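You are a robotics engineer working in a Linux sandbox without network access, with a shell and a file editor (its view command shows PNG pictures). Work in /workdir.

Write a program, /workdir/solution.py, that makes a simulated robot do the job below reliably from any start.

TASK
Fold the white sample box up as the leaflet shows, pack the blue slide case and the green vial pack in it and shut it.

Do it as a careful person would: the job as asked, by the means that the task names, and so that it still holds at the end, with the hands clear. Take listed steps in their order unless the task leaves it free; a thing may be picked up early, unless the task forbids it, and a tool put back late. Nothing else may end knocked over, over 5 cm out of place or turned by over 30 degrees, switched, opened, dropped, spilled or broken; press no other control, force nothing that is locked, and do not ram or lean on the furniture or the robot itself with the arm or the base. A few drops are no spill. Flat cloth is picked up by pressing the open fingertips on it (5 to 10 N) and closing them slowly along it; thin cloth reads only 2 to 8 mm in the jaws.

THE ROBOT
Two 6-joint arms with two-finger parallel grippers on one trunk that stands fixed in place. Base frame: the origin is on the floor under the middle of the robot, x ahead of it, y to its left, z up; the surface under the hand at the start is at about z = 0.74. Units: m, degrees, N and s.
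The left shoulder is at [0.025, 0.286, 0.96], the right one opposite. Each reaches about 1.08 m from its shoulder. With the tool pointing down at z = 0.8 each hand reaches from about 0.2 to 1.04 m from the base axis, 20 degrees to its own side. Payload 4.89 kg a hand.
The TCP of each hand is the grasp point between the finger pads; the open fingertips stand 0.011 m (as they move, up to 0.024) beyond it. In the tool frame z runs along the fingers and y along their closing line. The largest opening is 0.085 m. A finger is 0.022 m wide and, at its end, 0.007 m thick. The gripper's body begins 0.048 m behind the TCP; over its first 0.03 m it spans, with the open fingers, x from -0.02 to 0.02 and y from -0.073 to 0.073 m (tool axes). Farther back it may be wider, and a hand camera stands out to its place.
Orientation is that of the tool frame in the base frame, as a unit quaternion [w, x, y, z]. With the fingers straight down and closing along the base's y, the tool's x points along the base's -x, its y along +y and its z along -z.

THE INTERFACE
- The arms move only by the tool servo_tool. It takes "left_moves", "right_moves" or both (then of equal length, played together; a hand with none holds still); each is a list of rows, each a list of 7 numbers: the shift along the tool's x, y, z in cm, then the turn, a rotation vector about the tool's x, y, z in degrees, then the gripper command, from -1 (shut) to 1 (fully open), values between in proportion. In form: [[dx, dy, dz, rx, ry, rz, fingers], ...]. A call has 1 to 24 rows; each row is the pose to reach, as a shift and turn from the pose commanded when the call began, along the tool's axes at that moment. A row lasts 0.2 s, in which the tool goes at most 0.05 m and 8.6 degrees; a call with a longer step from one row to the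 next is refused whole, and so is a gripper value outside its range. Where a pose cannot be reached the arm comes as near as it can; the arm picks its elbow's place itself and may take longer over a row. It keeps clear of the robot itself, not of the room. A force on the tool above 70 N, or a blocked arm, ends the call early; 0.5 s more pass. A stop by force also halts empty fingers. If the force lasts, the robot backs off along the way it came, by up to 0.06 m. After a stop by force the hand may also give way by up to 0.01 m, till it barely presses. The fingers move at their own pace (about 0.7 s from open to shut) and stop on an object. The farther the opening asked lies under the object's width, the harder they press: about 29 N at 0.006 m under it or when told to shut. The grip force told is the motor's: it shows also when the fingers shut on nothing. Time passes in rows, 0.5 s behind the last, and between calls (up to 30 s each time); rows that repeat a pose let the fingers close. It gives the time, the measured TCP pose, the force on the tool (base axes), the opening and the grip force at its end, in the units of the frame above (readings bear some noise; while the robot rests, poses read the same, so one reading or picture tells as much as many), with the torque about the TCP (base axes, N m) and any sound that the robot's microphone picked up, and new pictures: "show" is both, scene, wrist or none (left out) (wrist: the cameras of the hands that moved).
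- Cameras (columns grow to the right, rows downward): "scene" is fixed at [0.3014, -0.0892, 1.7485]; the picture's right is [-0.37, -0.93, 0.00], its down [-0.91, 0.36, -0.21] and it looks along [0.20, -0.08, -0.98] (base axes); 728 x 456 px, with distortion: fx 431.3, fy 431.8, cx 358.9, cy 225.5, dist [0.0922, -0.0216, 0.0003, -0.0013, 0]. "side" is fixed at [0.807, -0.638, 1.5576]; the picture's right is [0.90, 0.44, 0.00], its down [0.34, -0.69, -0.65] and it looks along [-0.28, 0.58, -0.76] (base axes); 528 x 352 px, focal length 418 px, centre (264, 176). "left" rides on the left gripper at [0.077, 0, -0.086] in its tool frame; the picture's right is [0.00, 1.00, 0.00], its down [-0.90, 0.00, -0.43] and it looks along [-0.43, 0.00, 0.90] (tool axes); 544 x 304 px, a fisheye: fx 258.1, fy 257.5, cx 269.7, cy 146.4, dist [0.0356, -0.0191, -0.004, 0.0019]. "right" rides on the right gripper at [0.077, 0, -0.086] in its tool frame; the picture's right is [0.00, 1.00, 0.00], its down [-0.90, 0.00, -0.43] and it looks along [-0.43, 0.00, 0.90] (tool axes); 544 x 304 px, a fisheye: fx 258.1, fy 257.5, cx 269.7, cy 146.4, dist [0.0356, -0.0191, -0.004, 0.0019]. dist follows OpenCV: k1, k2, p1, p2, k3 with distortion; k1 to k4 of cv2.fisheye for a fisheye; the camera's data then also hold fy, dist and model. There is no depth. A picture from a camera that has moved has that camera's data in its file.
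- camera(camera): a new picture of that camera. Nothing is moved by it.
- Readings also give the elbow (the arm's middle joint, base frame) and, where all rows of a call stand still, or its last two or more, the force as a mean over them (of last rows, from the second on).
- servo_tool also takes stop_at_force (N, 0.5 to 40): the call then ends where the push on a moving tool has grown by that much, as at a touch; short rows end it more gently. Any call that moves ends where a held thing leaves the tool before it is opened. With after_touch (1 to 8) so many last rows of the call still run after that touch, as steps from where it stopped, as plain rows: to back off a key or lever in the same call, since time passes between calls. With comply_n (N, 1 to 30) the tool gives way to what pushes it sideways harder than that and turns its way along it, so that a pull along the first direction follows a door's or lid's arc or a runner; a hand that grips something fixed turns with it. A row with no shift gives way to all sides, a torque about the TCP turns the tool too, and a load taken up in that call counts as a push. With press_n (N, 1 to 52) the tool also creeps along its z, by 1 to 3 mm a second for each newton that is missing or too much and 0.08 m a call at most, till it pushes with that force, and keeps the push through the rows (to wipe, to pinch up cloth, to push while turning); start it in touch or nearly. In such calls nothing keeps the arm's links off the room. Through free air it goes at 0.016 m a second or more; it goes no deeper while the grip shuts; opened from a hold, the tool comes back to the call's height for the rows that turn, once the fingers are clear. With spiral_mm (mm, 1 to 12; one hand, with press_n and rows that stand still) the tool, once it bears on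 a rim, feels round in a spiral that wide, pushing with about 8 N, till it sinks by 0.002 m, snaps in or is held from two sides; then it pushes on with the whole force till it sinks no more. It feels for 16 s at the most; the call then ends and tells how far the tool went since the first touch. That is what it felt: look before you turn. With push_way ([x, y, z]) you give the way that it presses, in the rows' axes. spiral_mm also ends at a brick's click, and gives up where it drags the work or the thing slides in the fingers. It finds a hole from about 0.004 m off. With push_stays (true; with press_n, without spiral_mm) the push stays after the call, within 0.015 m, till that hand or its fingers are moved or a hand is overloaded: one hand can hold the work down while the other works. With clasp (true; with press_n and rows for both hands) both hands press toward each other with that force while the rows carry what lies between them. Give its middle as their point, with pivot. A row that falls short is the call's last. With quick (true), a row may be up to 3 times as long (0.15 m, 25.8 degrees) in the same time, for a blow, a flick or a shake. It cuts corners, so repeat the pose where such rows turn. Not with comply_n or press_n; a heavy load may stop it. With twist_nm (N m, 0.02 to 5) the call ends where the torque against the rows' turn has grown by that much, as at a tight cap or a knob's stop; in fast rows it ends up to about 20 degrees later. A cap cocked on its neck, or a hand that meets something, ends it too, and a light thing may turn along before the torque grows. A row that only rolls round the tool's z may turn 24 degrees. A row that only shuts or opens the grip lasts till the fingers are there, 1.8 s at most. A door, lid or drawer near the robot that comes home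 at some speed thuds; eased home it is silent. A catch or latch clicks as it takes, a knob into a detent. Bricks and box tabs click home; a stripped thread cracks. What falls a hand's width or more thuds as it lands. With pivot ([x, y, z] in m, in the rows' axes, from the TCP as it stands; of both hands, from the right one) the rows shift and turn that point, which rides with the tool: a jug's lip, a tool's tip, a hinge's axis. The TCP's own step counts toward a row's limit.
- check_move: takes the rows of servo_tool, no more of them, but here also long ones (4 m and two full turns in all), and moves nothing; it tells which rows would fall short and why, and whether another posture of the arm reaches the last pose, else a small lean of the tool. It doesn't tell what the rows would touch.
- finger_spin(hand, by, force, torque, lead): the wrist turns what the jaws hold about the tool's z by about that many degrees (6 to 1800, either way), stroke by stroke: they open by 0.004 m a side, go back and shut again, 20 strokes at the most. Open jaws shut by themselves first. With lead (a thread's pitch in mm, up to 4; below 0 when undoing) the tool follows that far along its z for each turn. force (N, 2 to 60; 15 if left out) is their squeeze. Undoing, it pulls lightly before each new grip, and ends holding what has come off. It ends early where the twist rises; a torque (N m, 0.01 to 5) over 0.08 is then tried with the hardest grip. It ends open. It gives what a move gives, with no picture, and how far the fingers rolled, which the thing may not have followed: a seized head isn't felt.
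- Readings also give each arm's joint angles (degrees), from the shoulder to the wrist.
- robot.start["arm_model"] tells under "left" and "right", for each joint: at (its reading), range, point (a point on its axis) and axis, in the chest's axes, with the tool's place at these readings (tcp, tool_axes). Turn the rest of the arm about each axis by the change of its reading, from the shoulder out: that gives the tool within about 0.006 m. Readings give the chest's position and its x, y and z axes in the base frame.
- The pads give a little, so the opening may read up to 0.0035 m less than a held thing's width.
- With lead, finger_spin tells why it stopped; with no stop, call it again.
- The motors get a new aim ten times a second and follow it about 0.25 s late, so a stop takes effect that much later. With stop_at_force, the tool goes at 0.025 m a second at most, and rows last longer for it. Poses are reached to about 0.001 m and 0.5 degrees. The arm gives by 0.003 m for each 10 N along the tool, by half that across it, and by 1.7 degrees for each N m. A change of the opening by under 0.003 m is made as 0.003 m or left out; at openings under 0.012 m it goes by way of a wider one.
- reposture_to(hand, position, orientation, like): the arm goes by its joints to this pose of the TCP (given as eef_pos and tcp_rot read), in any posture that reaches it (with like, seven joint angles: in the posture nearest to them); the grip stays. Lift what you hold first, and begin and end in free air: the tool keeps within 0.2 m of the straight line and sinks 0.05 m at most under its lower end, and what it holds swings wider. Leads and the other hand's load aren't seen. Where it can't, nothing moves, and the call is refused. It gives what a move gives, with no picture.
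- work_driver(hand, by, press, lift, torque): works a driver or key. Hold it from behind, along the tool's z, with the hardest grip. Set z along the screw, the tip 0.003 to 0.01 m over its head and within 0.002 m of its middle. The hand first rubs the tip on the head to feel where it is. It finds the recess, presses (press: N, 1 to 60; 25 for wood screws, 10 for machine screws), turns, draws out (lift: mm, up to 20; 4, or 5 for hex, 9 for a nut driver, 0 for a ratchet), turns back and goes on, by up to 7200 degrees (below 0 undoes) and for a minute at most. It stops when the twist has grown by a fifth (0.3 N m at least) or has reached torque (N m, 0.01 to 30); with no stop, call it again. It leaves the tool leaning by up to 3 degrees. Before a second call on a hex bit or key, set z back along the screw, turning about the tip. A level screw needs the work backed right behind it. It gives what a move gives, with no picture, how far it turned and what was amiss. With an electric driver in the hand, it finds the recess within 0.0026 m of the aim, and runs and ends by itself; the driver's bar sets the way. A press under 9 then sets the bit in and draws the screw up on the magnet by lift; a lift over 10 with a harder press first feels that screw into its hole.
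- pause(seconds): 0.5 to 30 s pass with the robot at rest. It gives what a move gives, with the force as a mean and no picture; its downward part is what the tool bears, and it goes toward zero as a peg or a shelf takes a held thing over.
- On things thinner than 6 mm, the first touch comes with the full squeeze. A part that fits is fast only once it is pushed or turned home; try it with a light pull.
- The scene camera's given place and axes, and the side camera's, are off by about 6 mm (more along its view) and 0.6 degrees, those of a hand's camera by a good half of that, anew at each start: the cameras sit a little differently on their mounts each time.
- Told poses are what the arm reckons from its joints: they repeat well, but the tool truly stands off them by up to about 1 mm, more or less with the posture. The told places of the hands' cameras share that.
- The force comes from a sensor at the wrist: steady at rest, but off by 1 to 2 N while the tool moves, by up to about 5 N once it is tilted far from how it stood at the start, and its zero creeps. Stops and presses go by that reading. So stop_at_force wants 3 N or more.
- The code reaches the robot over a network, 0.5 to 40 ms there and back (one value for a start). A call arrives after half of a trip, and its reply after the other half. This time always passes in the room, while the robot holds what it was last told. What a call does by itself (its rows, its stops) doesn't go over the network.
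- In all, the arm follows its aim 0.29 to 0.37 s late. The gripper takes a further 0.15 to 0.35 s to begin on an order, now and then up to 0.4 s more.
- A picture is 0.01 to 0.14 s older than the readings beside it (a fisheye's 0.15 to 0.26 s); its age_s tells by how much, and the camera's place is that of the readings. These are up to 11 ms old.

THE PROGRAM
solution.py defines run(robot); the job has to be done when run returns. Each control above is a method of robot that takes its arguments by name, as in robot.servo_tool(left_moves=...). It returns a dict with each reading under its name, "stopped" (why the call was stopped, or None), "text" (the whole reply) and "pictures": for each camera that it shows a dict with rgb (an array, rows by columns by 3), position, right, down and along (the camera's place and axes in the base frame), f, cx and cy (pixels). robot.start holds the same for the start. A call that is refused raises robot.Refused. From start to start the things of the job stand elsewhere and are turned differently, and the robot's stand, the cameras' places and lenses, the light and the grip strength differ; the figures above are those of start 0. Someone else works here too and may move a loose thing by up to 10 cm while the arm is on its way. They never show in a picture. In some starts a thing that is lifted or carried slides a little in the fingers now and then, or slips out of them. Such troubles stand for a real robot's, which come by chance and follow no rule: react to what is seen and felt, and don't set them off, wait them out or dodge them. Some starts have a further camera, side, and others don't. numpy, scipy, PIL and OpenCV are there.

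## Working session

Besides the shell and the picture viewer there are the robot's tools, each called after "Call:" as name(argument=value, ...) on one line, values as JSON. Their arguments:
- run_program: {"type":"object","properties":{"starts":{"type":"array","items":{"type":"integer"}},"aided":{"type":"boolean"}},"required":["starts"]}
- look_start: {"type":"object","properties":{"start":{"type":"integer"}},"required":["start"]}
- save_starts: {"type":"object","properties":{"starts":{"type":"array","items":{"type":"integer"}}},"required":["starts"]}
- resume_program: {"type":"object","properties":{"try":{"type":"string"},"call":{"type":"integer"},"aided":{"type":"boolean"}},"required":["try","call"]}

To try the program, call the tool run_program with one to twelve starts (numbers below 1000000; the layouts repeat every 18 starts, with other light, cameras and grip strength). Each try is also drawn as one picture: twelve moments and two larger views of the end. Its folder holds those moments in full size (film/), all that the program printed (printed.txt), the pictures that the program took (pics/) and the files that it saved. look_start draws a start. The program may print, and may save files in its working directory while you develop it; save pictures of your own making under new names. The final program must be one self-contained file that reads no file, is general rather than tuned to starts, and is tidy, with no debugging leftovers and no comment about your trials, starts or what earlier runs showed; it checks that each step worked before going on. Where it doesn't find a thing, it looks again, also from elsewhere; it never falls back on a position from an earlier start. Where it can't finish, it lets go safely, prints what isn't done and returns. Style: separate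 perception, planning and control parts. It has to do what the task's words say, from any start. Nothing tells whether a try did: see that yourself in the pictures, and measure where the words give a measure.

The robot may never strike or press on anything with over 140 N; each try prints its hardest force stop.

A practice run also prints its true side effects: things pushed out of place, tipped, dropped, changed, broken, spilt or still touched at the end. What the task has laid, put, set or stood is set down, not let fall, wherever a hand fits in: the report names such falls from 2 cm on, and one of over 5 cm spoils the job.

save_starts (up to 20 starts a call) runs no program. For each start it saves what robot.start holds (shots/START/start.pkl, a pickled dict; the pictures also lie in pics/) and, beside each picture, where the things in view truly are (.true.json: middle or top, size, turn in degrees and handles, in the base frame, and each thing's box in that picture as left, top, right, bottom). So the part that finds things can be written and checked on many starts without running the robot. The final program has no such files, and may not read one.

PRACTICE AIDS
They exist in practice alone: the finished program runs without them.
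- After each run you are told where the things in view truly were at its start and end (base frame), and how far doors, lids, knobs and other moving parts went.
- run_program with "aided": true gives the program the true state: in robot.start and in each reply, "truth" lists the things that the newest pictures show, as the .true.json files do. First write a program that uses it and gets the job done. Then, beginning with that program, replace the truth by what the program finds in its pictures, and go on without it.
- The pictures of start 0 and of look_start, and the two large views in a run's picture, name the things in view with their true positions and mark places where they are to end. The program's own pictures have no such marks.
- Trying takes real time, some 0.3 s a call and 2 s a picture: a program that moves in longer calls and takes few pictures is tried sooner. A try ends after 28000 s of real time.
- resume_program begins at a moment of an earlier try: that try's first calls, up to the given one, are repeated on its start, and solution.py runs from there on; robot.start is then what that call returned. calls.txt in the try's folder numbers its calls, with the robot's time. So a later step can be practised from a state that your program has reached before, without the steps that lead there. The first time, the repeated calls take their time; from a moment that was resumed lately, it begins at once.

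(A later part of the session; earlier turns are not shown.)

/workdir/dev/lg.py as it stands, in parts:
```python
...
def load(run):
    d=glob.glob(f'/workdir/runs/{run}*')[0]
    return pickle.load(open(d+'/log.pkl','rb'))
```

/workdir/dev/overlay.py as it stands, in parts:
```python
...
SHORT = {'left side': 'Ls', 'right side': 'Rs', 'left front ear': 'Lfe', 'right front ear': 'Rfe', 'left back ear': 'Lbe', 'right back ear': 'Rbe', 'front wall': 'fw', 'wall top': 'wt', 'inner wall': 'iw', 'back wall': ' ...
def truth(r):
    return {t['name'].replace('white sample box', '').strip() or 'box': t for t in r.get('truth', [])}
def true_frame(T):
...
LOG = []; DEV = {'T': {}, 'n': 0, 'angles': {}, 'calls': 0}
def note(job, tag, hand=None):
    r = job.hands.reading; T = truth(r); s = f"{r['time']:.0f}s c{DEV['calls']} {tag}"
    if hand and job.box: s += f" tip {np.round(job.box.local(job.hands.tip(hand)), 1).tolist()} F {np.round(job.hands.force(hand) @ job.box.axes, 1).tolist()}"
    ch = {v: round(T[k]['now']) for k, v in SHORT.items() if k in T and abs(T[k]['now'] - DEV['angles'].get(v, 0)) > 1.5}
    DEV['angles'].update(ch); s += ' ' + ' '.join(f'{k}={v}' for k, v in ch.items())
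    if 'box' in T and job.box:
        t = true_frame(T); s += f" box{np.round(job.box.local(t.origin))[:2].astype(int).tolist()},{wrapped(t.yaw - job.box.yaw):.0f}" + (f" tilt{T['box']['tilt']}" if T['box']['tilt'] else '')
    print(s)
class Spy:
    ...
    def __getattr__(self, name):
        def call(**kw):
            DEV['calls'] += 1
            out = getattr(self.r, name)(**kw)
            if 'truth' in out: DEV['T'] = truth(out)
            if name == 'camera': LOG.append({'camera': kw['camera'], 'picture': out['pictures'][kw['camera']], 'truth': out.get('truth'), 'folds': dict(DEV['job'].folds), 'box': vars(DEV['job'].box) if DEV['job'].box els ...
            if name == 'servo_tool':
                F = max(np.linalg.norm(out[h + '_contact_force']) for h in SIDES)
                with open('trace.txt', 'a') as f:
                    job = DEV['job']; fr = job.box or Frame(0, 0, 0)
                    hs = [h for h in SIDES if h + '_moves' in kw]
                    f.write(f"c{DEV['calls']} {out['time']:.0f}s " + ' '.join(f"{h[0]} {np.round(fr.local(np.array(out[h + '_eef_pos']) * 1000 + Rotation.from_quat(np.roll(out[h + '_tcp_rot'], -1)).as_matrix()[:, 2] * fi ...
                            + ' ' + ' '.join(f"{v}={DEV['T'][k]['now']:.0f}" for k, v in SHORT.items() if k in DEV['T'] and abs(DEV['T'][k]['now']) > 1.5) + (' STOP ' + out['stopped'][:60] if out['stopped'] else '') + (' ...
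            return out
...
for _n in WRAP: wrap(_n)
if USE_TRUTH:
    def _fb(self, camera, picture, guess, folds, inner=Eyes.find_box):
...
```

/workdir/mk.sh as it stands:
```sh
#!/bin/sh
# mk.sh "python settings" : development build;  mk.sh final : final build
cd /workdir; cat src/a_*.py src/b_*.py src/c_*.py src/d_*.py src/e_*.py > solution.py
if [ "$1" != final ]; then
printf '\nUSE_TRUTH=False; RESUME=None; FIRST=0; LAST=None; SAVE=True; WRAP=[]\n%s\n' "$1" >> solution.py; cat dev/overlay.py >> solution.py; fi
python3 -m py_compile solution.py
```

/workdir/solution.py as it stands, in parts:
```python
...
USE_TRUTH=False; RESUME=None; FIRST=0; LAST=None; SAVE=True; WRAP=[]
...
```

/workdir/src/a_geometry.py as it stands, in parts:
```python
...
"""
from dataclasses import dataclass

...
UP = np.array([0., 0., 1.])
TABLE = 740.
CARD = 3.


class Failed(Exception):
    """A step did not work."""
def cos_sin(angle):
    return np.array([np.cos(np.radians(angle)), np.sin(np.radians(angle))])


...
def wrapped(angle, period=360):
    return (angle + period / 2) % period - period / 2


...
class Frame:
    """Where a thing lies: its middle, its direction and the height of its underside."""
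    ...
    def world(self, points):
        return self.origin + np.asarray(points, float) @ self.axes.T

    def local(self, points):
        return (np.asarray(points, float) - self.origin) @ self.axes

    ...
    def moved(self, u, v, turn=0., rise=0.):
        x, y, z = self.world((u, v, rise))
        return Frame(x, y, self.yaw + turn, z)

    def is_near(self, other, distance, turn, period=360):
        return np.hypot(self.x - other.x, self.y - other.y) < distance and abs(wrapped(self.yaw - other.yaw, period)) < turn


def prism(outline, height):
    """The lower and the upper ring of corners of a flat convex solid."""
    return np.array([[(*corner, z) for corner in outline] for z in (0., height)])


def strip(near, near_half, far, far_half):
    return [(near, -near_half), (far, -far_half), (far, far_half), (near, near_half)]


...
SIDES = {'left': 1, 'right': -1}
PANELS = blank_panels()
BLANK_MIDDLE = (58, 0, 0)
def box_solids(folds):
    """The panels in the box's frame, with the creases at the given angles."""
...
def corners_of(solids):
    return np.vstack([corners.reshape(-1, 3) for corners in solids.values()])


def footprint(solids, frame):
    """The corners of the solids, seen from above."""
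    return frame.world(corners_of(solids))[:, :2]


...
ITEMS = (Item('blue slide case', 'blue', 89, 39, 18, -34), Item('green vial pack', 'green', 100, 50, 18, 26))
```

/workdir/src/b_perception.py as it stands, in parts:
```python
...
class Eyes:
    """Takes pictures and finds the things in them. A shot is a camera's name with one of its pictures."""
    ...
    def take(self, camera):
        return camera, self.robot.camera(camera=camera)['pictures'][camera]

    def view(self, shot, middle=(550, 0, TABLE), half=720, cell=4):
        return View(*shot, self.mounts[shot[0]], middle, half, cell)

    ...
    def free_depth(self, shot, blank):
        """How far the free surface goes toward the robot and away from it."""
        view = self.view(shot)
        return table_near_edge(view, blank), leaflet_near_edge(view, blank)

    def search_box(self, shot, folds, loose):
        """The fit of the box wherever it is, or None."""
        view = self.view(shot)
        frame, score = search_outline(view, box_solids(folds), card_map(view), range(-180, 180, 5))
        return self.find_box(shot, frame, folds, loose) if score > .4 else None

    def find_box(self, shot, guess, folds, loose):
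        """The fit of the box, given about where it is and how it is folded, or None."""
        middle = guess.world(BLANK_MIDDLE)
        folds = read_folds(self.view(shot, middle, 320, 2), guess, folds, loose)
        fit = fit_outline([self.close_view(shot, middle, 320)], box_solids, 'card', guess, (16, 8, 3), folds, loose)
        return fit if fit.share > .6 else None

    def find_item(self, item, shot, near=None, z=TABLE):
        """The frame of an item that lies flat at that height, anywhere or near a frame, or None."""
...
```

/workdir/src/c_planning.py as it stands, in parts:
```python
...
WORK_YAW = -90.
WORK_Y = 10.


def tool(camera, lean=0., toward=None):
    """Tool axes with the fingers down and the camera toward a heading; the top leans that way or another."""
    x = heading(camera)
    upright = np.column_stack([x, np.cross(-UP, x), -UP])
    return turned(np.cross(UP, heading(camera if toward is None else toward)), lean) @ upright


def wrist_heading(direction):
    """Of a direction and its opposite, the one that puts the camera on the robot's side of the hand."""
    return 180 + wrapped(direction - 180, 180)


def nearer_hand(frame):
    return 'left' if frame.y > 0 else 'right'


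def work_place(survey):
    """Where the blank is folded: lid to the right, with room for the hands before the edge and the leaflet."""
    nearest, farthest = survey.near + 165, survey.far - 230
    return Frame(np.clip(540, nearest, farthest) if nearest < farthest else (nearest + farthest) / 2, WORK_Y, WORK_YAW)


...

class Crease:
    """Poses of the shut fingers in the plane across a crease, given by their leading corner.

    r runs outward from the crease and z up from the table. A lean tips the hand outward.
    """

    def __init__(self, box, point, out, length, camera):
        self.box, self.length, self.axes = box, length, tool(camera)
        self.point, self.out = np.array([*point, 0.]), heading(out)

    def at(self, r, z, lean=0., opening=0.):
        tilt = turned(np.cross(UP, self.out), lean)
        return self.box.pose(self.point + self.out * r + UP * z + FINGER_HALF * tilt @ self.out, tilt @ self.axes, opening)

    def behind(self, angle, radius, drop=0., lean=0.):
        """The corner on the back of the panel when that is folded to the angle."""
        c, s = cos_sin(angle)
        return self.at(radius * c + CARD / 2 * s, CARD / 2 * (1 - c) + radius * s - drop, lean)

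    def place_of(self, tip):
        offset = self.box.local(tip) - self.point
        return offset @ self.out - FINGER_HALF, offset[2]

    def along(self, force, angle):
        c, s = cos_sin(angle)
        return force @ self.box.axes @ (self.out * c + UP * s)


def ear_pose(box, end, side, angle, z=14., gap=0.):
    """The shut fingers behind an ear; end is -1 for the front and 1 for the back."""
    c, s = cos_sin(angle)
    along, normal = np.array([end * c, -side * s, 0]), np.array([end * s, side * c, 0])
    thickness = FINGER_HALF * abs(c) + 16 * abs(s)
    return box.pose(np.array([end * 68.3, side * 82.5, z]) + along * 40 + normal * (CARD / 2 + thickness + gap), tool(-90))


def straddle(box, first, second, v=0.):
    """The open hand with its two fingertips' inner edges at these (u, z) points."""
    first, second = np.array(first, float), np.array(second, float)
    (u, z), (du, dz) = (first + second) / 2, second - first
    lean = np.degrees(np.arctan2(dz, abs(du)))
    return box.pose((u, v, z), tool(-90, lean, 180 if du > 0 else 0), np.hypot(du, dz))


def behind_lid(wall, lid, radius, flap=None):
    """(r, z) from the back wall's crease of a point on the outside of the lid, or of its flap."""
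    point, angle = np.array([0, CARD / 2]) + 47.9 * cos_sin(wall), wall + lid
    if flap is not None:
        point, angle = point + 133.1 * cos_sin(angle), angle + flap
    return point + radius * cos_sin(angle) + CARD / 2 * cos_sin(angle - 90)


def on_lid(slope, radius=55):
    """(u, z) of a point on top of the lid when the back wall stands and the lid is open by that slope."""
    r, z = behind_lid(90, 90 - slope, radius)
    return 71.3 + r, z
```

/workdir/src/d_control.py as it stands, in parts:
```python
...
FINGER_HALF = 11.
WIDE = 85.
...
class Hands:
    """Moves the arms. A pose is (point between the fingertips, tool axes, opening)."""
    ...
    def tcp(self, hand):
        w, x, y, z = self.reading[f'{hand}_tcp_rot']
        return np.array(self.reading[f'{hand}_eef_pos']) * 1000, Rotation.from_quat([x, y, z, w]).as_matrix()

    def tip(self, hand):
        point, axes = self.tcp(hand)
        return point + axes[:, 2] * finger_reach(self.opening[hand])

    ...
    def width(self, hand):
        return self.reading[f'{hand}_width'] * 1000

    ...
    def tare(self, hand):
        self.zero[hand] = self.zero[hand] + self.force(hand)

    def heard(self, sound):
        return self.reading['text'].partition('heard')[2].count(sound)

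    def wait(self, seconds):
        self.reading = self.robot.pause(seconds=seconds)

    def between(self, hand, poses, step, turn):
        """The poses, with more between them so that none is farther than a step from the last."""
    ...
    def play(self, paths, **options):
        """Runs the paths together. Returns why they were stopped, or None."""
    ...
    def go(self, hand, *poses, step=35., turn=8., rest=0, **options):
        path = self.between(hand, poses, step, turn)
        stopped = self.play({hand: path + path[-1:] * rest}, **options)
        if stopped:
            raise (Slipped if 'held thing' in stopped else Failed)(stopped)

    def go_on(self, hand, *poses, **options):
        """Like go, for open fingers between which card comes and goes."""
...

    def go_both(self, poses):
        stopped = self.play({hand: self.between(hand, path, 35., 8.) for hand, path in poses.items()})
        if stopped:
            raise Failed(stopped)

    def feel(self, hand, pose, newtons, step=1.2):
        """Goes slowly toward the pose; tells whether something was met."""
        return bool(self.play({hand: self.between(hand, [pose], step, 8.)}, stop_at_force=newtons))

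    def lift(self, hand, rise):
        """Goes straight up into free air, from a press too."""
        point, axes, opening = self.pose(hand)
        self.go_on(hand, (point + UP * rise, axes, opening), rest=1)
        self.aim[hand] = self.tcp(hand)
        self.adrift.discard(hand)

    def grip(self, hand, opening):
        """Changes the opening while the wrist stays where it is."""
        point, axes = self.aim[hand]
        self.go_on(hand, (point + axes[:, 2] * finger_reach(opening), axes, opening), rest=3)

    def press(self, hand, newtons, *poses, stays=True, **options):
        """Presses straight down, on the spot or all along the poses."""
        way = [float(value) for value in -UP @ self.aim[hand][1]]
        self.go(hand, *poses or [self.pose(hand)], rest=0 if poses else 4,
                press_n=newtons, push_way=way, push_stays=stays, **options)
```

```bash
cd /workdir && python3 - <<'E'
p='src/c_planning.py'; s=open(p).read()
a=s.index("def work_place("); b=s.index("class Crease:")
s=s[:a]+'''def hull(points):
    return cv2.convexHull(np.float32(points)[:, :2].copy())


def clearance(item, frame, areas):
    rim = [(u * item.length / 2, v * item.width / 2, 0) for u in (-1, 0, 1) for v in (-1, 1)]
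    return min(-cv2.pointPolygonTest(area, (x, y), True) for area in areas for x, y, _ in frame.world(rim))


class Room:
    """The free part of the table, between its near edge and the leaflet, and the place to fold the blank in it."""

    def __init__(self, near, far, blank, items):
        things = [footprint(box_solids({}), blank)] + [footprint(item.solids, frame) for item, frame in items.items()]
        self.near, self.far = min(near, np.vstack(things)[:, 0].min()), far
        nearest, farthest = self.near + 165, far - 230
        self.place = Frame(np.clip(540, nearest, farthest) if nearest < farthest else (nearest + farthest) / 2, WORK_Y, WORK_YAW)

    def is_in_place(self, blank):
        return abs(blank.x - self.place.x) < 18 and blank.is_near(self.place, 35, 5)

    def path(self, blank):
        """The frames that the blank goes through to its place, keeping off the leaflet."""
        start, end = blank.world(BLANK_MIDDLE), self.place.world(BLANK_MIDDLE)
        turn = wrapped(self.place.yaw - blank.yaw)
        path = []
        for part in np.linspace(0, 1, 25):
            x, y, _ = start + (end - start) * part
            frame = Frame(x, y, blank.yaw + turn * part).moved(-BLANK_MIDDLE[0], 0)
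            frame.x -= max(0, footprint(box_solids({}), frame)[:, 0].max() - self.far + 30) * min(1, part * 12)
            path.append(frame)
        return path

    @staticmethod
    def needed_areas(path):
        """Convex areas that the blank and the fingers sweep along a path, and that the hands need at its end."""
        swept = [hull(frame.world(np.vstack([corners_of(box_solids({})), *prism(strip(-55, 165, 55, 165), 0)]))) for frame in path]
        around = (strip(-225, 90, -140, 155), strip(-140, 155, 260, 155), strip(260, 155, 330, 60), strip(330, 45, 480, 45))
        return swept + [hull(path[-1].world(prism(outline, 0)[0])) for outline in around]

    def parking_place(self, item, items, areas):
        """The nearest spot where the item is out of the way and can be picked up again."""
        frame = items[item]
        others = [hull(footprint(other.solids, at)) for other, at in items.items() if other != item]
        spots = [Frame(x, y, frame.yaw) for x in np.arange(max(self.near + 80, 360), self.far - 90, 15)
                 for y in np.arange(200, 441, 15) * np.sign(frame.y)]
        spots.sort(key=lambda spot: np.linalg.norm(spot.origin - frame.origin))
        return max(spots, key=lambda spot: min(clearance(item, spot, areas), clearance(item, spot, others or areas) - 10, 30))


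def clamp_stroke(path):
    """How to carry the blank by its side edges: the left hand's side, the cameras' heading and the part of the path within the wrists' range."""
    def within_range(camera):
        inside = [abs(wrapped(frame.yaw + camera - 180)) <= 120 for frame in path]
        return path[:(inside + [False]).index(False)]

    camera = max((-90, 90), key=lambda camera: len(within_range(camera)))
    stroke = within_range(camera)
    return (1 if cos_sin(stroke[len(stroke) // 2].yaw)[0] > 0 else -1), camera, stroke


def way_into_box(box, start):
    """Low points that lead from a place on the table round the raised lid to the side of the tray."""
    u, v, _ = box.local(start.origin)
    if u < 0:
        return [box.world((u, v, 0) * min(1, 190 / np.hypot(u, v)) * np.ones(3))]
    side = np.copysign(170, v)
    return [box.world(point) for point in ((u, np.copysign(max(abs(v), 170), v), 0), (0, side, 0))]


'''+s[b:]
s=s.replace("return [box.world((u, v, 0) * min(1, 190 / np.hypot(u, v)) * np.ones(3))]","return [box.world(np.array([u, v, 0]) * min(1, 190 / np.hypot(u, v)))]")
open(p,'w').write(s)

p='src/d_control.py'; s=open(p).read()
s=s.replace('''    def go_both(self, poses):
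        stopped = self.play({hand: self.between(hand, path, 35., 8.) for hand, path in poses.items()})
''','''    def go_both(self, poses, step=35., **options):
        stopped = self.play({hand: self.between(hand, path, step, 8.) for hand, path in poses.items()}, **options)
''')
s=s.replace('''    def grip(self, hand, opening):''','''    def back_out(self, hand):
        """Lets go of what the fingers pinch, and draws them back the way they point."""
        self.aim[hand] = self.tcp(hand)
        if 2 < self.width(hand) and self.opening[hand] < self.width(hand) - 2:
            self.grip(hand, min(self.width(hand) + 12, WIDE))
        point, axes, opening = self.pose(hand)
        self.go_on(hand, (point - axes[:, 2] * np.clip(TABLE + 150 - point[2], 1, 100), axes, opening))
        self.lift(hand, 10)

    def grip(self, hand, opening):''')
open(p,'w').write(s)
E
cat > src/e_job.py <<'E'

# ----------------------------------------------------------------------------- the job

ATTEMPTS = 4


def both(panel, value):
    return {f'{side} {panel}': value for side in SIDES}


def sign_of(panel):
    return SIDES[panel.split()[0]]


class Job:
    """The steps of the job. Each one looks first, so it can be begun again after a mishap."""

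    def __init__(self, robot):
        self.hands, self.eyes = Hands(robot), Eyes(robot)
        self.room = None
        self.box = None
        self.folds = dict.fromkeys(PANELS, 0.)
        self.loose = ()
        self.pinned = None
        self.clicks = 0
        self.packed = {}

    def steps(self):
        return [('make room for the blank', self.make_room),
                ('fold the sides up', self.fold_sides),
                ('fold the front ears in', self.fold_front_ears),
                ('raise the front wall', self.raise_front_wall),
                ('roll the inner wall in and click its tabs home', self.lock_front_wall),
                ('fold the back ears in', self.fold_back_ears),
                ("crease the lid's wings and flap", self.crease_lid),
                ('raise the back wall and the lid', self.raise_lid),
                ('pack the slide case and the vial pack', self.pack),
                ('shut the lid', self.shut_lid)]

    def let_go(self):
        self.pinned = None
        for hand in SIDES:
            self.hands.back_out(hand)
        self.step_aside()

    # Looking

    def step_aside(self, *hands):
        """Takes the hands up and out of the scene camera's way."""
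        paths = {}
        for hand in hands or SIDES:
            point, axes, opening = self.hands.pose(hand)
            above = np.array([point[0], point[1], max(point[2], TABLE + 200)])
            paths[hand] = [(above, axes, opening), (np.array([400, 520 * SIDES[hand], TABLE + 250]), tool(180), 0.)]
        self.hands.go_both(paths)

    def shot_from(self, hand, *poses):
        self.hands.go(hand, *poses, rest=2)
        return self.eyes.take(hand)

    def overview(self):
        """Shots of the whole table: first from the scene camera, then from the hands."""
        self.step_aside()
        yield self.eyes.take('scene')
        for hand, side in SIDES.items():
            shots = [self.shot_from(hand, (np.array([x, side * y, TABLE + 320]), tool(180), 0.)) for x, y in ((400, 330), (540, 330), (500, 60))]
            self.step_aside(hand)
            yield from shots

    def survey(self, wanted):
        """Finds the box and the wanted items; returns the items' frames."""
        fit, items = None, dict.fromkeys(wanted)
        for shot in self.overview():
            fit = fit or self.eyes.search_box(shot, self.folds, self.loose)
            items = {item: frame or self.eyes.find_item(item, shot) for item, frame in items.items()}
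            if fit and all(items.values()):
                self.box = fit.frame
                return items
        raise Failed(f"the {next((item.name for item in items if not items[item]), 'box')} was not found")

    def look(self, hand, point, camera, loose=()):
        """Finds the box anew with a hand's camera, and the angles of its loose creases."""
        self.loose = tuple(loose)
        shot = self.shot_from(hand, self.box.pose(point, tool(camera)))
        fit = self.eyes.find_box(shot, self.box, self.folds, self.loose)
        if fit is None or not fit.frame.is_near(self.box, 20, 8):
            raise Failed('the box is not where it was')
        self.box, self.folds = fit.frame, fit.folds
        return shot

    def calibrate(self):
        """Measures the flat blank, the cameras' errors and the free room."""
        for _ in range(ATTEMPTS):
            self.survey(())
            shots = [self.eyes.take('scene')]
            above = self.box.world((40, 0, 200))
            for hand in SIDES:
                shots += [self.shot_from(hand, (above, tool(180 + turn * SIDES[hand]), 0.)) for turn in (90, 0, -90)]
                self.step_aside(hand)
            if self.eyes.calibrate(shots, self.box):
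                items = self.survey(ITEMS)
                self.room = Room(*self.eyes.free_depth(self.eyes.take('scene'), self.box), self.box, items)
                return
        raise Failed('the blank was not recognised from near by')

    # Making room

    def make_room(self):
        """Moves the items out of the way and, while it is flat, brings the blank to its place."""
        if self.room is None:
            self.calibrate()
        for _ in range(10):
            items = self.survey([item for item in ITEMS if item not in self.packed])
            must_slide = max(self.folds.values()) < 8 and not self.room.is_in_place(self.box)
            path = self.room.path(self.box) if must_slide else [self.box]
            areas = self.room.needed_areas(path)
            in_the_way = [item for item, frame in items.items() if clearance(item, frame, areas) < 8]
            if in_the_way:
                self.park(in_the_way[0], items, areas)
            elif must_slide:
                self.slide_blank(path)
            else:
                return
        raise Failed('no room could be made round the box')

    def park(self, item, items, areas):
        hand, spot = nearer_hand(items[item]), self.room.parking_place(item, items, areas)
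        self.pick(hand, item, items[item])
        self.carry(hand, [self.hands.pose(hand)[0], spot.origin], 28)
        self.set_down(hand, item, spot, wrist_heading(spot.yaw))

    def slide_blank(self, path):
        """Slides the blank over the table between both hands' open fingertips."""
        hands = self.hands
        left_side, camera, path = clamp_stroke(path)

        def poses(frames, gap, z):
            return {hand: [frame.pose((0, left_side * side * (130 + FINGER_HALF + gap), z), tool(camera), WIDE) for frame in frames]
                    for hand, side in SIDES.items()}

        hands.go_both(poses(path[:1], 10, 130))
        hands.go_both(poses(path[:1], 10, 8))
        hands.go_both(poses(path[:1], 10, .8), 2.5)
        hands.go_both(poses(path[:1], -.7, .8), 2.5)
        hands.go_both(poses(path, -.7, .8))
        hands.go_both(poses(path[-1:], 6, .8), 4.)
        hands.go_both(poses(path[-1:], 6, 80))

    # Carrying

    def pick(self, hand, item, frame):
        """Grips the item across its width, looking again till it is seen to lie still."""
        hands = self.hands

        def pose(z):
            return frame.pose((0, 0, z), tool(wrist_heading(frame.yaw) - frame.yaw), item.width + 26)

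        hands.go(hand, pose(200))
        for _ in range(ATTEMPTS):
            expected, frame = frame, self.eyes.find_item(item, self.shot_from(hand, pose(75)), frame, frame.z)
            if frame is None:
                break
            if frame.is_near(expected, 10, 8, 180):
                hands.go(hand, pose(50), pose(item.height + 6))
                if hands.feel(hand, pose(item.height - 5), 6, 2.5):
                    break
                hands.grip(hand, item.width - 7)
                if abs(hands.width(hand) - item.width + 1) < 4:
                    return
                break
        raise Failed(f'the {item.name} was not gripped')

    def carry(self, hand, places, height):
        """Takes the held item over the places with its underside at about that height."""
        _, axes, opening = self.hands.pose(hand)
        self.hands.go(hand, *[(np.array([x, y, TABLE + height + GRIP_HEIGHT]), axes, opening) for x, y, _ in places])

    def set_down(self, hand, item, target, camera):
        """Sets the held item down on the target, however it has shifted in the fingers."""
        hands = self.hands
        point, _, opening = hands.pose(hand)
        axes = tool(camera)
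        shot = self.shot_from(hand, (np.array([target.x, target.y, point[2]]), axes, opening))
        point = hands.tip(hand)
        held = self.eyes.find_item(item, shot, target, point[2] - GRIP_HEIGHT)
        shift = np.clip((held.origin - point) @ axes[:, 0], -35, 35) if held else 0.

        def pose(z):
            return target.origin - axes[:, 0] * shift + UP * z, axes, opening

        hands.go(hand, pose(point[2] - target.z))
        landed = hands.feel(hand, pose(GRIP_HEIGHT + 7), 8, 5.) or hands.feel(hand, pose(1), 8)
        if hands.tip(hand)[2] > target.z + item.height + 4:
            raise Failed(f'the {item.name} met something on its way down')
        hands.grip(hand, item.width + 6)
        hands.lift(hand, 80)

    # Folding

    def pin(self, hand, u, toward, lean, newtons):
        """Holds the box down with one hand's shut fingers, unless they do so already."""
        hands, axes = self.hands, tool(toward, lean)
        if self.pinned == (hand, u) and hands.force(hand)[2] > newtons / 2:
            return
        self.unpin()
        touch = CARD + FINGER_HALF * cos_sin(lean)[1]
        hands.go(hand, *[self.box.pose((u, 0, z), axes) for z in (90, touch + 12, touch + 4)])
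        hands.feel(hand, self.box.pose((u, 0, touch - 4), axes), 4)
        hands.press(hand, newtons)
        self.pinned = hand, u

    def unpin(self):
        if self.pinned:
            self.hands.lift(self.pinned[0], 85)
        self.pinned = None

    def fold_till(self, least, fold, pin, view, also_loose=()):
        """Folds the panels one by one till a look shows each of them at its least angle.

        fold(panel) returns the angle at which the panel should come to rest.
        """
        self.hands.go(view[0], self.box.pose(view[1], tool(view[2])))
        for _ in range(2 * len(least) + 1):
            self.pin(*pin)
            self.look(*view, [*also_loose, *least])
            short = [panel for panel, angle in least.items() if self.folds[panel] < angle]
            if not short:
                return
            self.folds[short[0]] = fold(short[0])
        raise Failed(f'the {short[0]} did not stay folded')

    def pry(self, hand, crease, angles, push=13.):
        """Lifts a flat panel by pushing on its edge, so that a finger will fit under it."""
        hands, length = self.hands, crease.length
        hands.go(hand, *[crease.at(length + 7, z) for z in (70, 12, 4)])
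        hands.tare(hand)
        for _ in range(3):
            hands.feel(hand, crease.at(length + 7, -4), 3, .8)
            floor = crease.place_of(hands.tip(hand))[1] - .3
            if floor < 1.2:
                break
        r = length + 1
        for _ in range(7):
            hands.go(hand, crease.at(r, floor), step=3., rest=1)
            force = crease.along(hands.force(hand), 0)
            if force > push - 2.5:
                break
            r -= np.clip((push - force) * .33, .7, 3.5)
        else:
            raise Failed("the panel's edge was not felt")
        error = crease.place_of(hands.tip(hand))[0] - length
        crease.point, r = crease.point + crease.out * error, r - error
        for last, angle in zip((0, *angles), angles):
            hands.go(hand, crease.behind((last + angle) / 2, r, -floor), crease.behind(angle, r, -floor))
            force = crease.along(hands.force(hand), angle)
            if force < 2:
                break
            r -= np.clip((push - force) * .3, -2, 2.5)

    def fold_panel(self, hand, panel, crease, over, seconds):
        """Folds a panel past its angle and holds it there, since the card springs back."""
        hands, length = self.hands, crease.length
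        if self.folds[panel] < 20:
            self.pry(hand, crease, (3, 10, 19, 29, 40))
            hands.go(hand, crease.behind(36, length + 2), crease.at(length + 6, .6 * length), crease.at(length + 6, 2.5))
        else:
            hands.go(hand, crease.at(length + 6, 70), crease.at(length + 6, 2.5))
        up = [crease.behind(angle, length - 2, np.interp(angle, [14, 35], [.19 * length, 9])) for angle in range(14, 90, 8)]
        down = [crease.behind(angle, length - 11) for angle in np.linspace(90, over, (over - 90) // 8 + 2)]
        hands.go(hand, *up, *down, rest=1)
        hands.wait(seconds)
        hands.go(hand, *down[::-1], crease.at(.7 * length, length - 11), crease.at(.7 * length, 75))
        return over * REST_SHARE

    def fold_ear(self, hand, end, side, over):
        hands = self.hands
        hands.go(hand, ear_pose(self.box, end, side, 0, 75, 14), ear_pose(self.box, end, side, 0, gap=14))
        arc = [ear_pose(self.box, end, side, angle) for angle in np.linspace(0, over, 16)]
        hands.go(hand, *arc)
        hands.wait(4)
        hands.go(hand, *arc[:5:-1], ear_pose(self.box, end, side, 60, 75))
        return over * REST_SHARE

    def fold_sides(self):
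        def fold(panel):
            side = sign_of(panel)
            return self.fold_panel('left', panel, Crease(self.box, (-10, side * 81.4), side * 90, 48.6, -90), 136, 5)

        self.fold_till(both('side', 65), fold, PIN_FROM_BACK, ('left', (-70, 0, 170), -90))

    def fold_front_ears(self):
        self.fold_till(both('front ear', 60), lambda panel: self.fold_ear('left', -1, sign_of(panel), 160),
                       PIN_FROM_BACK, ('left', (-70, 0, 170), -90), both('side', 0))

    def raise_front_wall(self):
        hands = self.hands

        def fold(_):
            hands.go('left', self.box.pose((-190, 0, 110), tool(180)))
            crease = Crease(self.box, (-122, 0), 180, 51, 180)
            if self.folds['front wall'] < 12:
                self.pry('left', crease, (3, 10, 19, 28, 37, 46))
                hands.wait(2)
                hands.go('left', crease.behind(42, 53))
            hands.go('left', crease.at(59, 30), crease.at(63, 12, 30))
            crease = Crease(self.box, (-71.8, 0), 180, 101.2, 180)
            hands.go('left', *[crease.behind(angle, np.interp(angle, [10, 30, 60, 90], [97, 93, 88, 85]),
                                             np.interp(angle, [10, 30, 90], [6, 8, 0]), np.interp(angle, [30, 90], [30, 10]))
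                               for angle in (10, 20, 30, 42, 54, 66, 78, 90)], step=8.)
            hands.wait(2)
            hands.go('left', crease.at(30, 80), crease.at(95, 75), crease.at(110, 130))
            self.folds.update({'wall top': 7, 'inner wall': 11})
            return 40

        self.fold_till({'front wall': 28}, fold, PIN_FROM_BACK, ('left', (-80, 0, 170), -90), both('side', 0))

    def lock_front_wall(self):
        self.unpin()
        self.look('left', (-60, 0, 190), -90, ['front wall', *both('side', 0)])
        self.roll_inner_wall()
        self.seat_tabs()
        self.look('left', (-60, 0, 190), -90, ['front wall'])
        if self.folds['front wall'] < 80:
            self.folds.update({**both('side', 80), 'wall top': 27, 'inner wall': 70})
        if self.folds['front wall'] < 80 or self.clicks < 2:
            raise Failed('the tabs did not click home')

    def roll_inner_wall(self):
        """The right hand holds a side upright while the left one turns the inner wall in and pinches it to the front wall."""
        hands, box, axes = self.hands, self.box, tool(0, 30)
        hands.go('right', box.pose((20, -88, 75), axes, 50), box.pose((20, -88, 16), axes, 50))
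        hands.go_on('right', *[box.pose((20, v, 16), axes, opening) for v, opening in ((-85, 30), (-81.4, 12), (-81.4, 0))], step=1.5, rest=1)
        hands.press('right', 15)
        approach = [((-215, 120), (-182, 155)), ((-215, 50), (-182, 85)), ((-205, 22), (-172, 57)), ((-153, 27), (-120, 62)),
                    ((-115, 42), (-82, 77)), ((-88, 46), (-55, 82))]
        roll = [((-77, 42), (-43, 77)), ((-76, 30), (-39, 66)), ((-75, 22), (-38, 56)), ((-75, 19), (-40, 47)),
                ((-74.5, 17), (-42, 36)), ((-74, 16), (-47, 26)), ((-73.5, 16), (-54, 19))]
        hands.go_on('left', *[straddle(box, *tips, -30) for tips in approach])
        hands.go_on('left', *[straddle(box, *tips, -30) for tips in roll], step=4., turn=3.)
        hands.go_on('left', box.pose((-68.5, -30, 14), tool(-90)), rest=6)
        self.folds.update({'front wall': 55, 'wall top': 27, 'inner wall': 70})
        if not 6 < hands.width('left') < 24:
            raise Failed('the inner wall did not roll in')
        hands.grip('right', 30)
        hands.lift('right', 75)

    def seat_tabs(self):
        """Presses the top of the pinched wall down till the tabs click, and lets go."""
        hands, box, axes = self.hands, self.box, tool(0, 20, 45)
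        hands.go('right', box.pose((-20, 60, 90), axes), box.pose((-70, 60, 75), axes), box.pose((-70, 60, 62), axes))
        hands.tare('right')
        for z in range(53, 25, -3):
            hands.go('right', box.pose((-70, 60, z), axes), step=3., rest=1)
            self.clicks += hands.heard('click')
            if self.clicks >= 2 or hands.force('right')[2] > 58:
                break
        hands.lift('right', 50)
        hands.go('right', box.pose((60, 60, 120), tool(-90)), box.pose((150, 0, 170), tool(-90)))
        hands.grip('left', 30)
        hands.lift('left', 70)
        self.folds.update({**both('side', 89.5), 'front wall': 90, 'wall top': 81, 'inner wall': 98})

    def fold_back_ears(self):
        self.fold_till(both('back ear', 60), lambda panel: self.fold_ear('right', 1, sign_of(panel), 166),
                       PIN_FROM_FRONT, ('right', (130, 0, 170), -90))

    def crease_lid(self):
        def fold(panel):
            if panel != 'flap':
                side = sign_of(panel)
                return self.fold_panel('right', panel, Crease(self.box, (208, side * 77.1), side * 90, 40, -90), 156, 5)
            self.hands.go('right', self.box.pose((300, 0, 90), tool(0)))
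            return self.fold_panel('right', panel, Crease(self.box, (252.6, 0), 0, 40, 0), 92, 2)

        self.fold_till({**both('wing', 70), 'flap': 30}, fold, PIN_ON_LID, ('right', (240, 0, 150), -90))

    def raise_lid(self):
        hands = self.hands

        def fold(_):
            crease = Crease(self.box, (71.6, 0), 0, 181, 0)
            hands.go('right', crease.at(225, 190), crease.at(225, 70, 35))
            if self.folds['back wall'] < 10:
                hands.go('right', crease.at(215, 17, 35), crease.at(196, 17, 35))
                arc = [behind_lid(wall, lid, 19, 55) for wall, lid in ((8, 7), (16, 10), (24, 12), (34, 12), (46, 12))]
                hands.go('right', *[crease.at(*point, 35) for point in arc], step=10.)
                hands.wait(3)
                hands.go('right', *[crease.at(*behind_lid(wall, 10, 19, 50), 35) for wall in (36, 26, 16)], crease.at(225, 70, 40))
            hands.go('right', crease.at(215, 22, 45), crease.at(150, 22, 45))
            arc = [behind_lid(wall, 10, radius) - (0, drop) for wall, radius, drop in ((25, 95, 8), (45, 75, 0), (70, 55, 0), (91, 45, 0))]
            hands.go('right', *[crease.at(*point, 45) for point in arc], step=10.)
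            hands.wait(4)
            hands.go('right', *[crease.at(r, z, lean) for r, z, lean in ((30, 90, 45), (100, 70, 45), (200, 70, 45), (260, 120, 20), (240, 220, 0))])
            return 43

        self.fold_till({'back wall': 30}, fold, PIN_FROM_FRONT, ('right', (190, 0, 215), -90))
        self.unpin()

    # Packing and shutting

    def look_inside(self):
        """Finds the box and notes which items lie flat on its floor."""
        shot = self.look('left', (-10, 0, 190), -90, ['back wall'])
        found = {item: self.eyes.find_item(item, shot, self.box, TABLE + CARD) for item in ITEMS}
        self.packed = {item: frame for item, frame in found.items() if frame and lies_inside(item, frame, self.box)}

    def pack(self):
        self.look_inside()
        for item in ITEMS:
            if item in self.packed:
                continue
            box, frame = self.box, self.survey([item])[item]
            if not self.box.is_near(box, 12, 4):
                raise Failed('the box is not where it was')
            self.box, hand, target = box, nearer_hand(frame), box.moved(1.5, item.packed_v, 0, CARD)
            self.pick(hand, item, frame)
            way = way_into_box(box, frame)
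            self.carry(hand, [self.hands.pose(hand)[0], *way], 28)
            self.carry(hand, way[-1:], 64)
            camera = min((90, 270), key=lambda side: abs(side - wrist_heading(frame.yaw)))
            self.set_down(hand, item, target, camera + wrapped(box.yaw - camera, 180))
            if hand == 'right':
                self.hands.go(hand, box.pose((0, 0, 200), self.box.axes.T @ self.hands.pose(hand)[1]))
                self.step_aside(hand)
            self.look_inside()
            if item not in self.packed:
                raise Failed(f'the {item.name} does not lie in the box')

    def shut_lid(self):
        hands = self.hands
        self.look('left', (-10, 0, 190), -90, ['back wall'])
        box = self.box
        front = Crease(box, (-73.3, 0), 180, 0, 180)
        hands.go('left', front.at(20, 110, 45, WIDE), front.at(12, 46, 45, WIDE), front.at(0, 46, 45, WIDE))
        hands.go('right', box.pose((330, 0, 200), tool(-90)), straddle(box, (320, 70), (283, 120)))
        hands.go_on('right', *[straddle(box, *tips) for tips in (((215, 45), (178, 95)), ((185, 40), (150, 90)), ((150, 48), (115, 98)))], step=15.)
        for slope, lower in ((90, (105, 53)), (70, (85, 48)), (55, (76, 42)), (44, (74.5, 37)), (34, (74.5, 33)), (24, (74.5, 30))):
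            hands.go_on('right', straddle(box, lower, on_lid(slope)), step=8., turn=5.)
        hands.go('left', front.at(22, 50, 30), front.at(28, 72))
        hands.go('left', *[front.at(r, z) for r, z in ((15, 72), (9, 63), (3, 56), (-5, 56), (-13.5, 56))], step=4.)
        for slope in (17, 10):
            hands.go_on('right', straddle(box, (74.5, 25), on_lid(slope)), step=2., turn=2.)
        hands.go('left', front.at(10, 58), front.at(10, 100), front.at(-45, 100), front.at(-45, 75))
        hands.feel('left', front.at(-45, 50.5), 12, 3.)
        hands.wait(3)
        hands.go_on('right', straddle(box, (95, 35), (30, 85)), straddle(box, (150, 80), (85, 130)))
        hands.lift('left', 60)
        self.step_aside('right')
        self.folds.update({**both('wing', 90), 'back wall': 89, 'lid': 92, 'flap': 88})
        self.look('left', (-10, 0, 190), -90)
        self.step_aside()


def attempt(job, step, refused):
    """Does a step; after a mishap it lets go, looks round and begins the step again. Returns the last trouble, or None."""
    trouble = None
    for _ in range(ATTEMPTS):
        try:
            if trouble:
                job.let_go()
                job.make_room()
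            step()
            return None
        except (Failed, refused) as error:
            trouble = error
    return trouble


def run(robot):
    job = Job(robot)
    steps = job.steps()
    for index, (_, step) in enumerate(steps):
        trouble = attempt(job, step, robot.Refused)
        if trouble:
            with suppress(Failed, robot.Refused):
                job.let_go()
            print(f'Stopped: {trouble}. Not done:', '; '.join(name for name, _ in steps[index:]))
            return
    print('The box is folded, packed and shut.')
E
python3 - <<'E'
p='/workdir/src/a_geometry.py'; s=open(p).read()
s=s.replace("from dataclasses import dataclass","from contextlib import suppress\nfrom dataclasses import dataclass")
s=s.replace("CARD = 3.\n","CARD = 3.\nREST_SHARE = .57    # of the angle that a crease was held at\n")
open(p,'w').write(s)
p='/workdir/src/c_planning.py'; s=open(p).read()
s=s.replace("WORK_Y = 10.\n","""WORK_Y = 10.
GRIP_HEIGHT = 8.    # of the fingertips above a held item's underside

# How a hand holds the box down: the hand, its u, the way it leans, how far, and its force.
PIN_FROM_BACK = ('right', 25, 0, 35, 38)
PIN_FROM_FRONT = ('left', -25, 180, 35, 25)
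PIN_ON_LID = ('left', 145, 180, 25, 38)
""")
s=s.replace("class Crease:",'''def lies_inside(item, frame, box):
    u, v, _ = box.local(frame.world(corners_of(item.solids))).T
    return -66 < u.min() and u.max() < 69 and np.abs(v).max() < 75


class Crease:''')
open(p,'w').write(s)

p='/workdir/dev/overlay.py'; s=open(p).read()
a=s.index("if USE_TRUTH:")
s=s[:a]+'''def err(f):
    if 'box' not in DEV['T'] or len([k for k in ('left side', 'right side', 'back wall', 'front wall') if k in DEV['T']]) < 2: return ''
    t = true_frame(DEV['T']); return f"err {np.round(t.local(f.origin)[:2], 1).tolist()},{wrapped(f.yaw - t.yaw):.1f}"
def trace(s):
    with open('trace.txt', 'a') as f: f.write(s + '\\n')
def _fb(self, shot, guess, folds, loose, inner=Eyes.find_box):
    f = inner(self, shot, guess, folds, loose); inv = {k.replace('lid wing', 'wing').replace('lid flap', 'flap'): k for k in SHORT}
    trace(f"  box {shot[0]} " + ('None' if f is None else f"share {f.share:.2f} {err(f.frame)} at {f.frame.x:.0f},{f.frame.y:.0f},{f.frame.yaw:.0f} " + ' '.join(f"{SHORT[inv[k]]} {f.folds[k]:.0f}/{DEV['T'].get(inv[k], {}).get('now', '')}" for k in loose)))
    return f
Eyes.find_box = _fb
def _fi(self, item, shot, near=None, z=TABLE, inner=Eyes.find_item):
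    f = inner(self, item, shot, near, z); t = DEV['T'].get(item.name)
    trace(f"  {item.colour} {shot[0]} " + ('None' if f is None else f"at {f.x:.0f},{f.y:.0f},{f.z - TABLE:.0f},{f.yaw:.0f}") + (f" true {np.round(np.array(t['centre']) * 1000 - [0, 0, TABLE + 9]).tolist()} {t['yaw'] % 180} tilt {t.get('tilt')}" if t else ''))
    return f
Eyes.find_item = _fi
def _cal(self, shots, blank, inner=Eyes.calibrate):
    f = inner(self, shots, blank); trace(f"  calib {f and err(f)} " + str({k: np.round(v, 1).tolist() for k, v in self.mounts.items()})); return f
Eyes.calibrate = _cal
_init = Failed.__init__
def _loud(self, *a):
    _init(self, *a)
    if not isinstance(self, Slipped) or DEV.get('step') in (0, 8): note(DEV['job'], f'!! {str(a[0])[:110]}'); trace(f'  !! {a[0]}')
Failed.__init__ = _loud
def run(robot):
    job = DEV['job'] = Job(Spy(robot)); steps = job.steps()
    if RESUME: RESUME(job)
    try:
        for index, (name, step) in list(enumerate(steps))[FIRST:LAST]:
            DEV['step'] = index; trace(f'== {index} {name}')
            trouble = attempt(job, step, robot.Refused)
            if trouble:
                note(job, f'FAILED in {name}: {str(trouble)[:200]}'); return
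            if VERBOSE: note(job, f'== {index}')
        note(job, 'DONE')
    finally:
        if SAVE: pickle.dump({'log': LOG, 'mounts': job.eyes.mounts, 'room': job.room and vars(job.room) | {'place': vars(job.room.place)}}, open('log.pkl', 'wb'))
STATES = [{}, {}, both('side', 77), both('front ear', 90), {'front wall': 40, 'wall top': 7, 'inner wall': 11},
          {**both('side', 89.5), 'front wall': 90, 'wall top': 81, 'inner wall': 98}, both('back ear', 94), {**both('wing', 88), 'flap': 50}, {'back wall': 43}, {}]
def resume_from(folder):
    def hook(job):
        for s in STATES[:FIRST + 1]: job.folds.update(s)
        L = pickle.load(open(f'/workdir/runs/{folder}/log.pkl', 'rb')); job.eyes.mounts = L['mounts']
        job.room = Room.__new__(Room); vars(job.room).update(L.get('room') or {'near': 290, 'far': 798, 'place': {'x': 540, 'y': 10, 'yaw': -90}}); job.room.place = Frame(**job.room.place)
        DEV['T'] = truth(job.hands.robot.r.start)
        if 'box' not in DEV['T']: job.eyes.take('scene')
        job.box = true_frame(DEV['T'])
        if FIRST == 9: job.packed = dict.fromkeys(ITEMS)
    return hook
if isinstance(RESUME, str): RESUME = resume_from(RESUME)
if 'EXP' in globals():
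    Job.steps = lambda self: [('exp', lambda: EXP(self))] * 12
    LAST = FIRST + 1
'''
s=s.replace("'folds': dict(DEV['job'].folds),","'folds': dict(DEV['job'].folds), 'loose': DEV['job'].loose,")
open(p,'w').write(s)
p='/workdir/mk.sh'; s=open(p).read()
s=s.replace("USE_TRUTH=False;","VERBOSE=True;"); open(p,'w').write(s)
E
./mk.sh "FIRST=8; RESUME='031_start0'; ATTEMPTS=2"; sed -n '266,270p' runs/038*/calls.txt
```

```text
266 519.2 s pause
267 522.4 s servo_tool
268 523.8 s servo_tool
269 527.2 s servo_tool
270 527.2 s camera
```

Call:
resume_program(try="038_start0", call=268, aided=true)

```text
start 0: the program ran to its end; ended at 654 s after 69 calls; force stops 0; side effects: none; picture: runs/039_start0/film.png
truly, at the start (base frame, m): white sample box middle [0.448, -0.075, 0.741], turned -95.0 degrees; blue slide case middle [0.475, 0.128, 0.749], turned 173.0 degrees; white sample box inside top [0.45, -0.075, 0.743], turned -95.0 degrees; green vial pack middle [0.47, -0.372, 0.749], turned -134.0 degrees; white sample box right back ear middle [0.533, -0.189, 0.741], turned to 0.0 degrees (shut 90.0, open 0.0); white sample box right side middle [0.438, -0.18, 0.741], turned to -0.0 degrees (shut 90.0, open 0.0); white sample box right lid wing middle [0.628, -0.187, 0.741], turned to 0.0 degrees (shut 90.0, open 0.0); white sample box left back ear middle [0.553, 0.021, 0.741], turned to 0.0 degrees (shut 90.0, open 0.0); white sample box left lid wing middle [0.646, 0.002, 0.741], turned to 0.0 degrees (shut 90.0, open 0.0); white sample box left side middle [0.458, 0.031, 0.741], turned to -0.0 degrees (shut 90.0, open 0.0); white sample box right front ear middle [0.341, -0.171, 0.741], turned to -0.0 degrees (shut 90.0, open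 0.0); white sample box lid middle [0.634, -0.092, 0.741], turned to -0.0 degrees (shut 90.0, open 0.0); white sample box back wall middle [0.544, -0.084, 0.741], turned to -0.0 degrees (shut 90.0, open 0.0); box leaflet middle [0.916, -0.014, 0.873], turned -80.0 degrees; white sample box lid flap middle [0.719, -0.1, 0.741], turned to 0.0 degrees (shut 90.0, open 0.0); white sample box left front ear middle [0.361, 0.04, 0.741], turned to -0.0 degrees (shut 90.0, open 0.0)
truly, at the end (base frame, m): white sample box middle [0.535, 0.028, 0.741], turned -175.0 degrees; white sample box inside top [0.535, 0.026, 0.743], turned -175.0 degrees; green vial pack middle [0.561, 0.025, 0.752], turned -85.0 degrees
truly, parts that move: white sample box right back ear turns from 90 (shut) to 0 (open) degrees: 0 at the start, 0 to 95.7 on the way, 89.4 at the end; white sample box right side turns from 90 (shut) to 0 (open) degrees: -0 at the start, -0 to 89.9 on the way, 89.6 at the end; white sample box right lid wing turns from 90 (shut) to 0 (open) degrees: 0 at the start, 0 to 151.6 on the way, 88.3 at the end; white sample box left back ear turns from 90 (shut) to 0 (open) degrees: 0 at the start, 0 to 94.1 on the way, 89.5 at the end; white sample box left lid wing turns from 90 (shut) to 0 (open) degrees: 0 at the start, 0 to 153.9 on the way, 89.4 at the end; white sample box left side turns from 90 (shut) to 0 (open) degrees: -0 at the start, -0 to 89.2 on the way, 89.2 at the end; white sample box right front ear turns from 90 (shut) to 0 (open) degrees: -0 at the start, -0 to -0 on the way, -0 at the end; white sample box lid turns from 90 (shut) to 0 (open) degrees: -0 at the start, -0 to 92.4 on the way, 92.4 at the end
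602s c42 == 8 Ls=89 Rs=90 Lbe=94 Rbe=96 fw=89 wt=83 iw=96 bw=43 Lw=90 Rw=89 flap=49 box[1, 0],0
654s c69 == 9  box[0, -1],0
654s c69 DONE  box[0, -1],0
```

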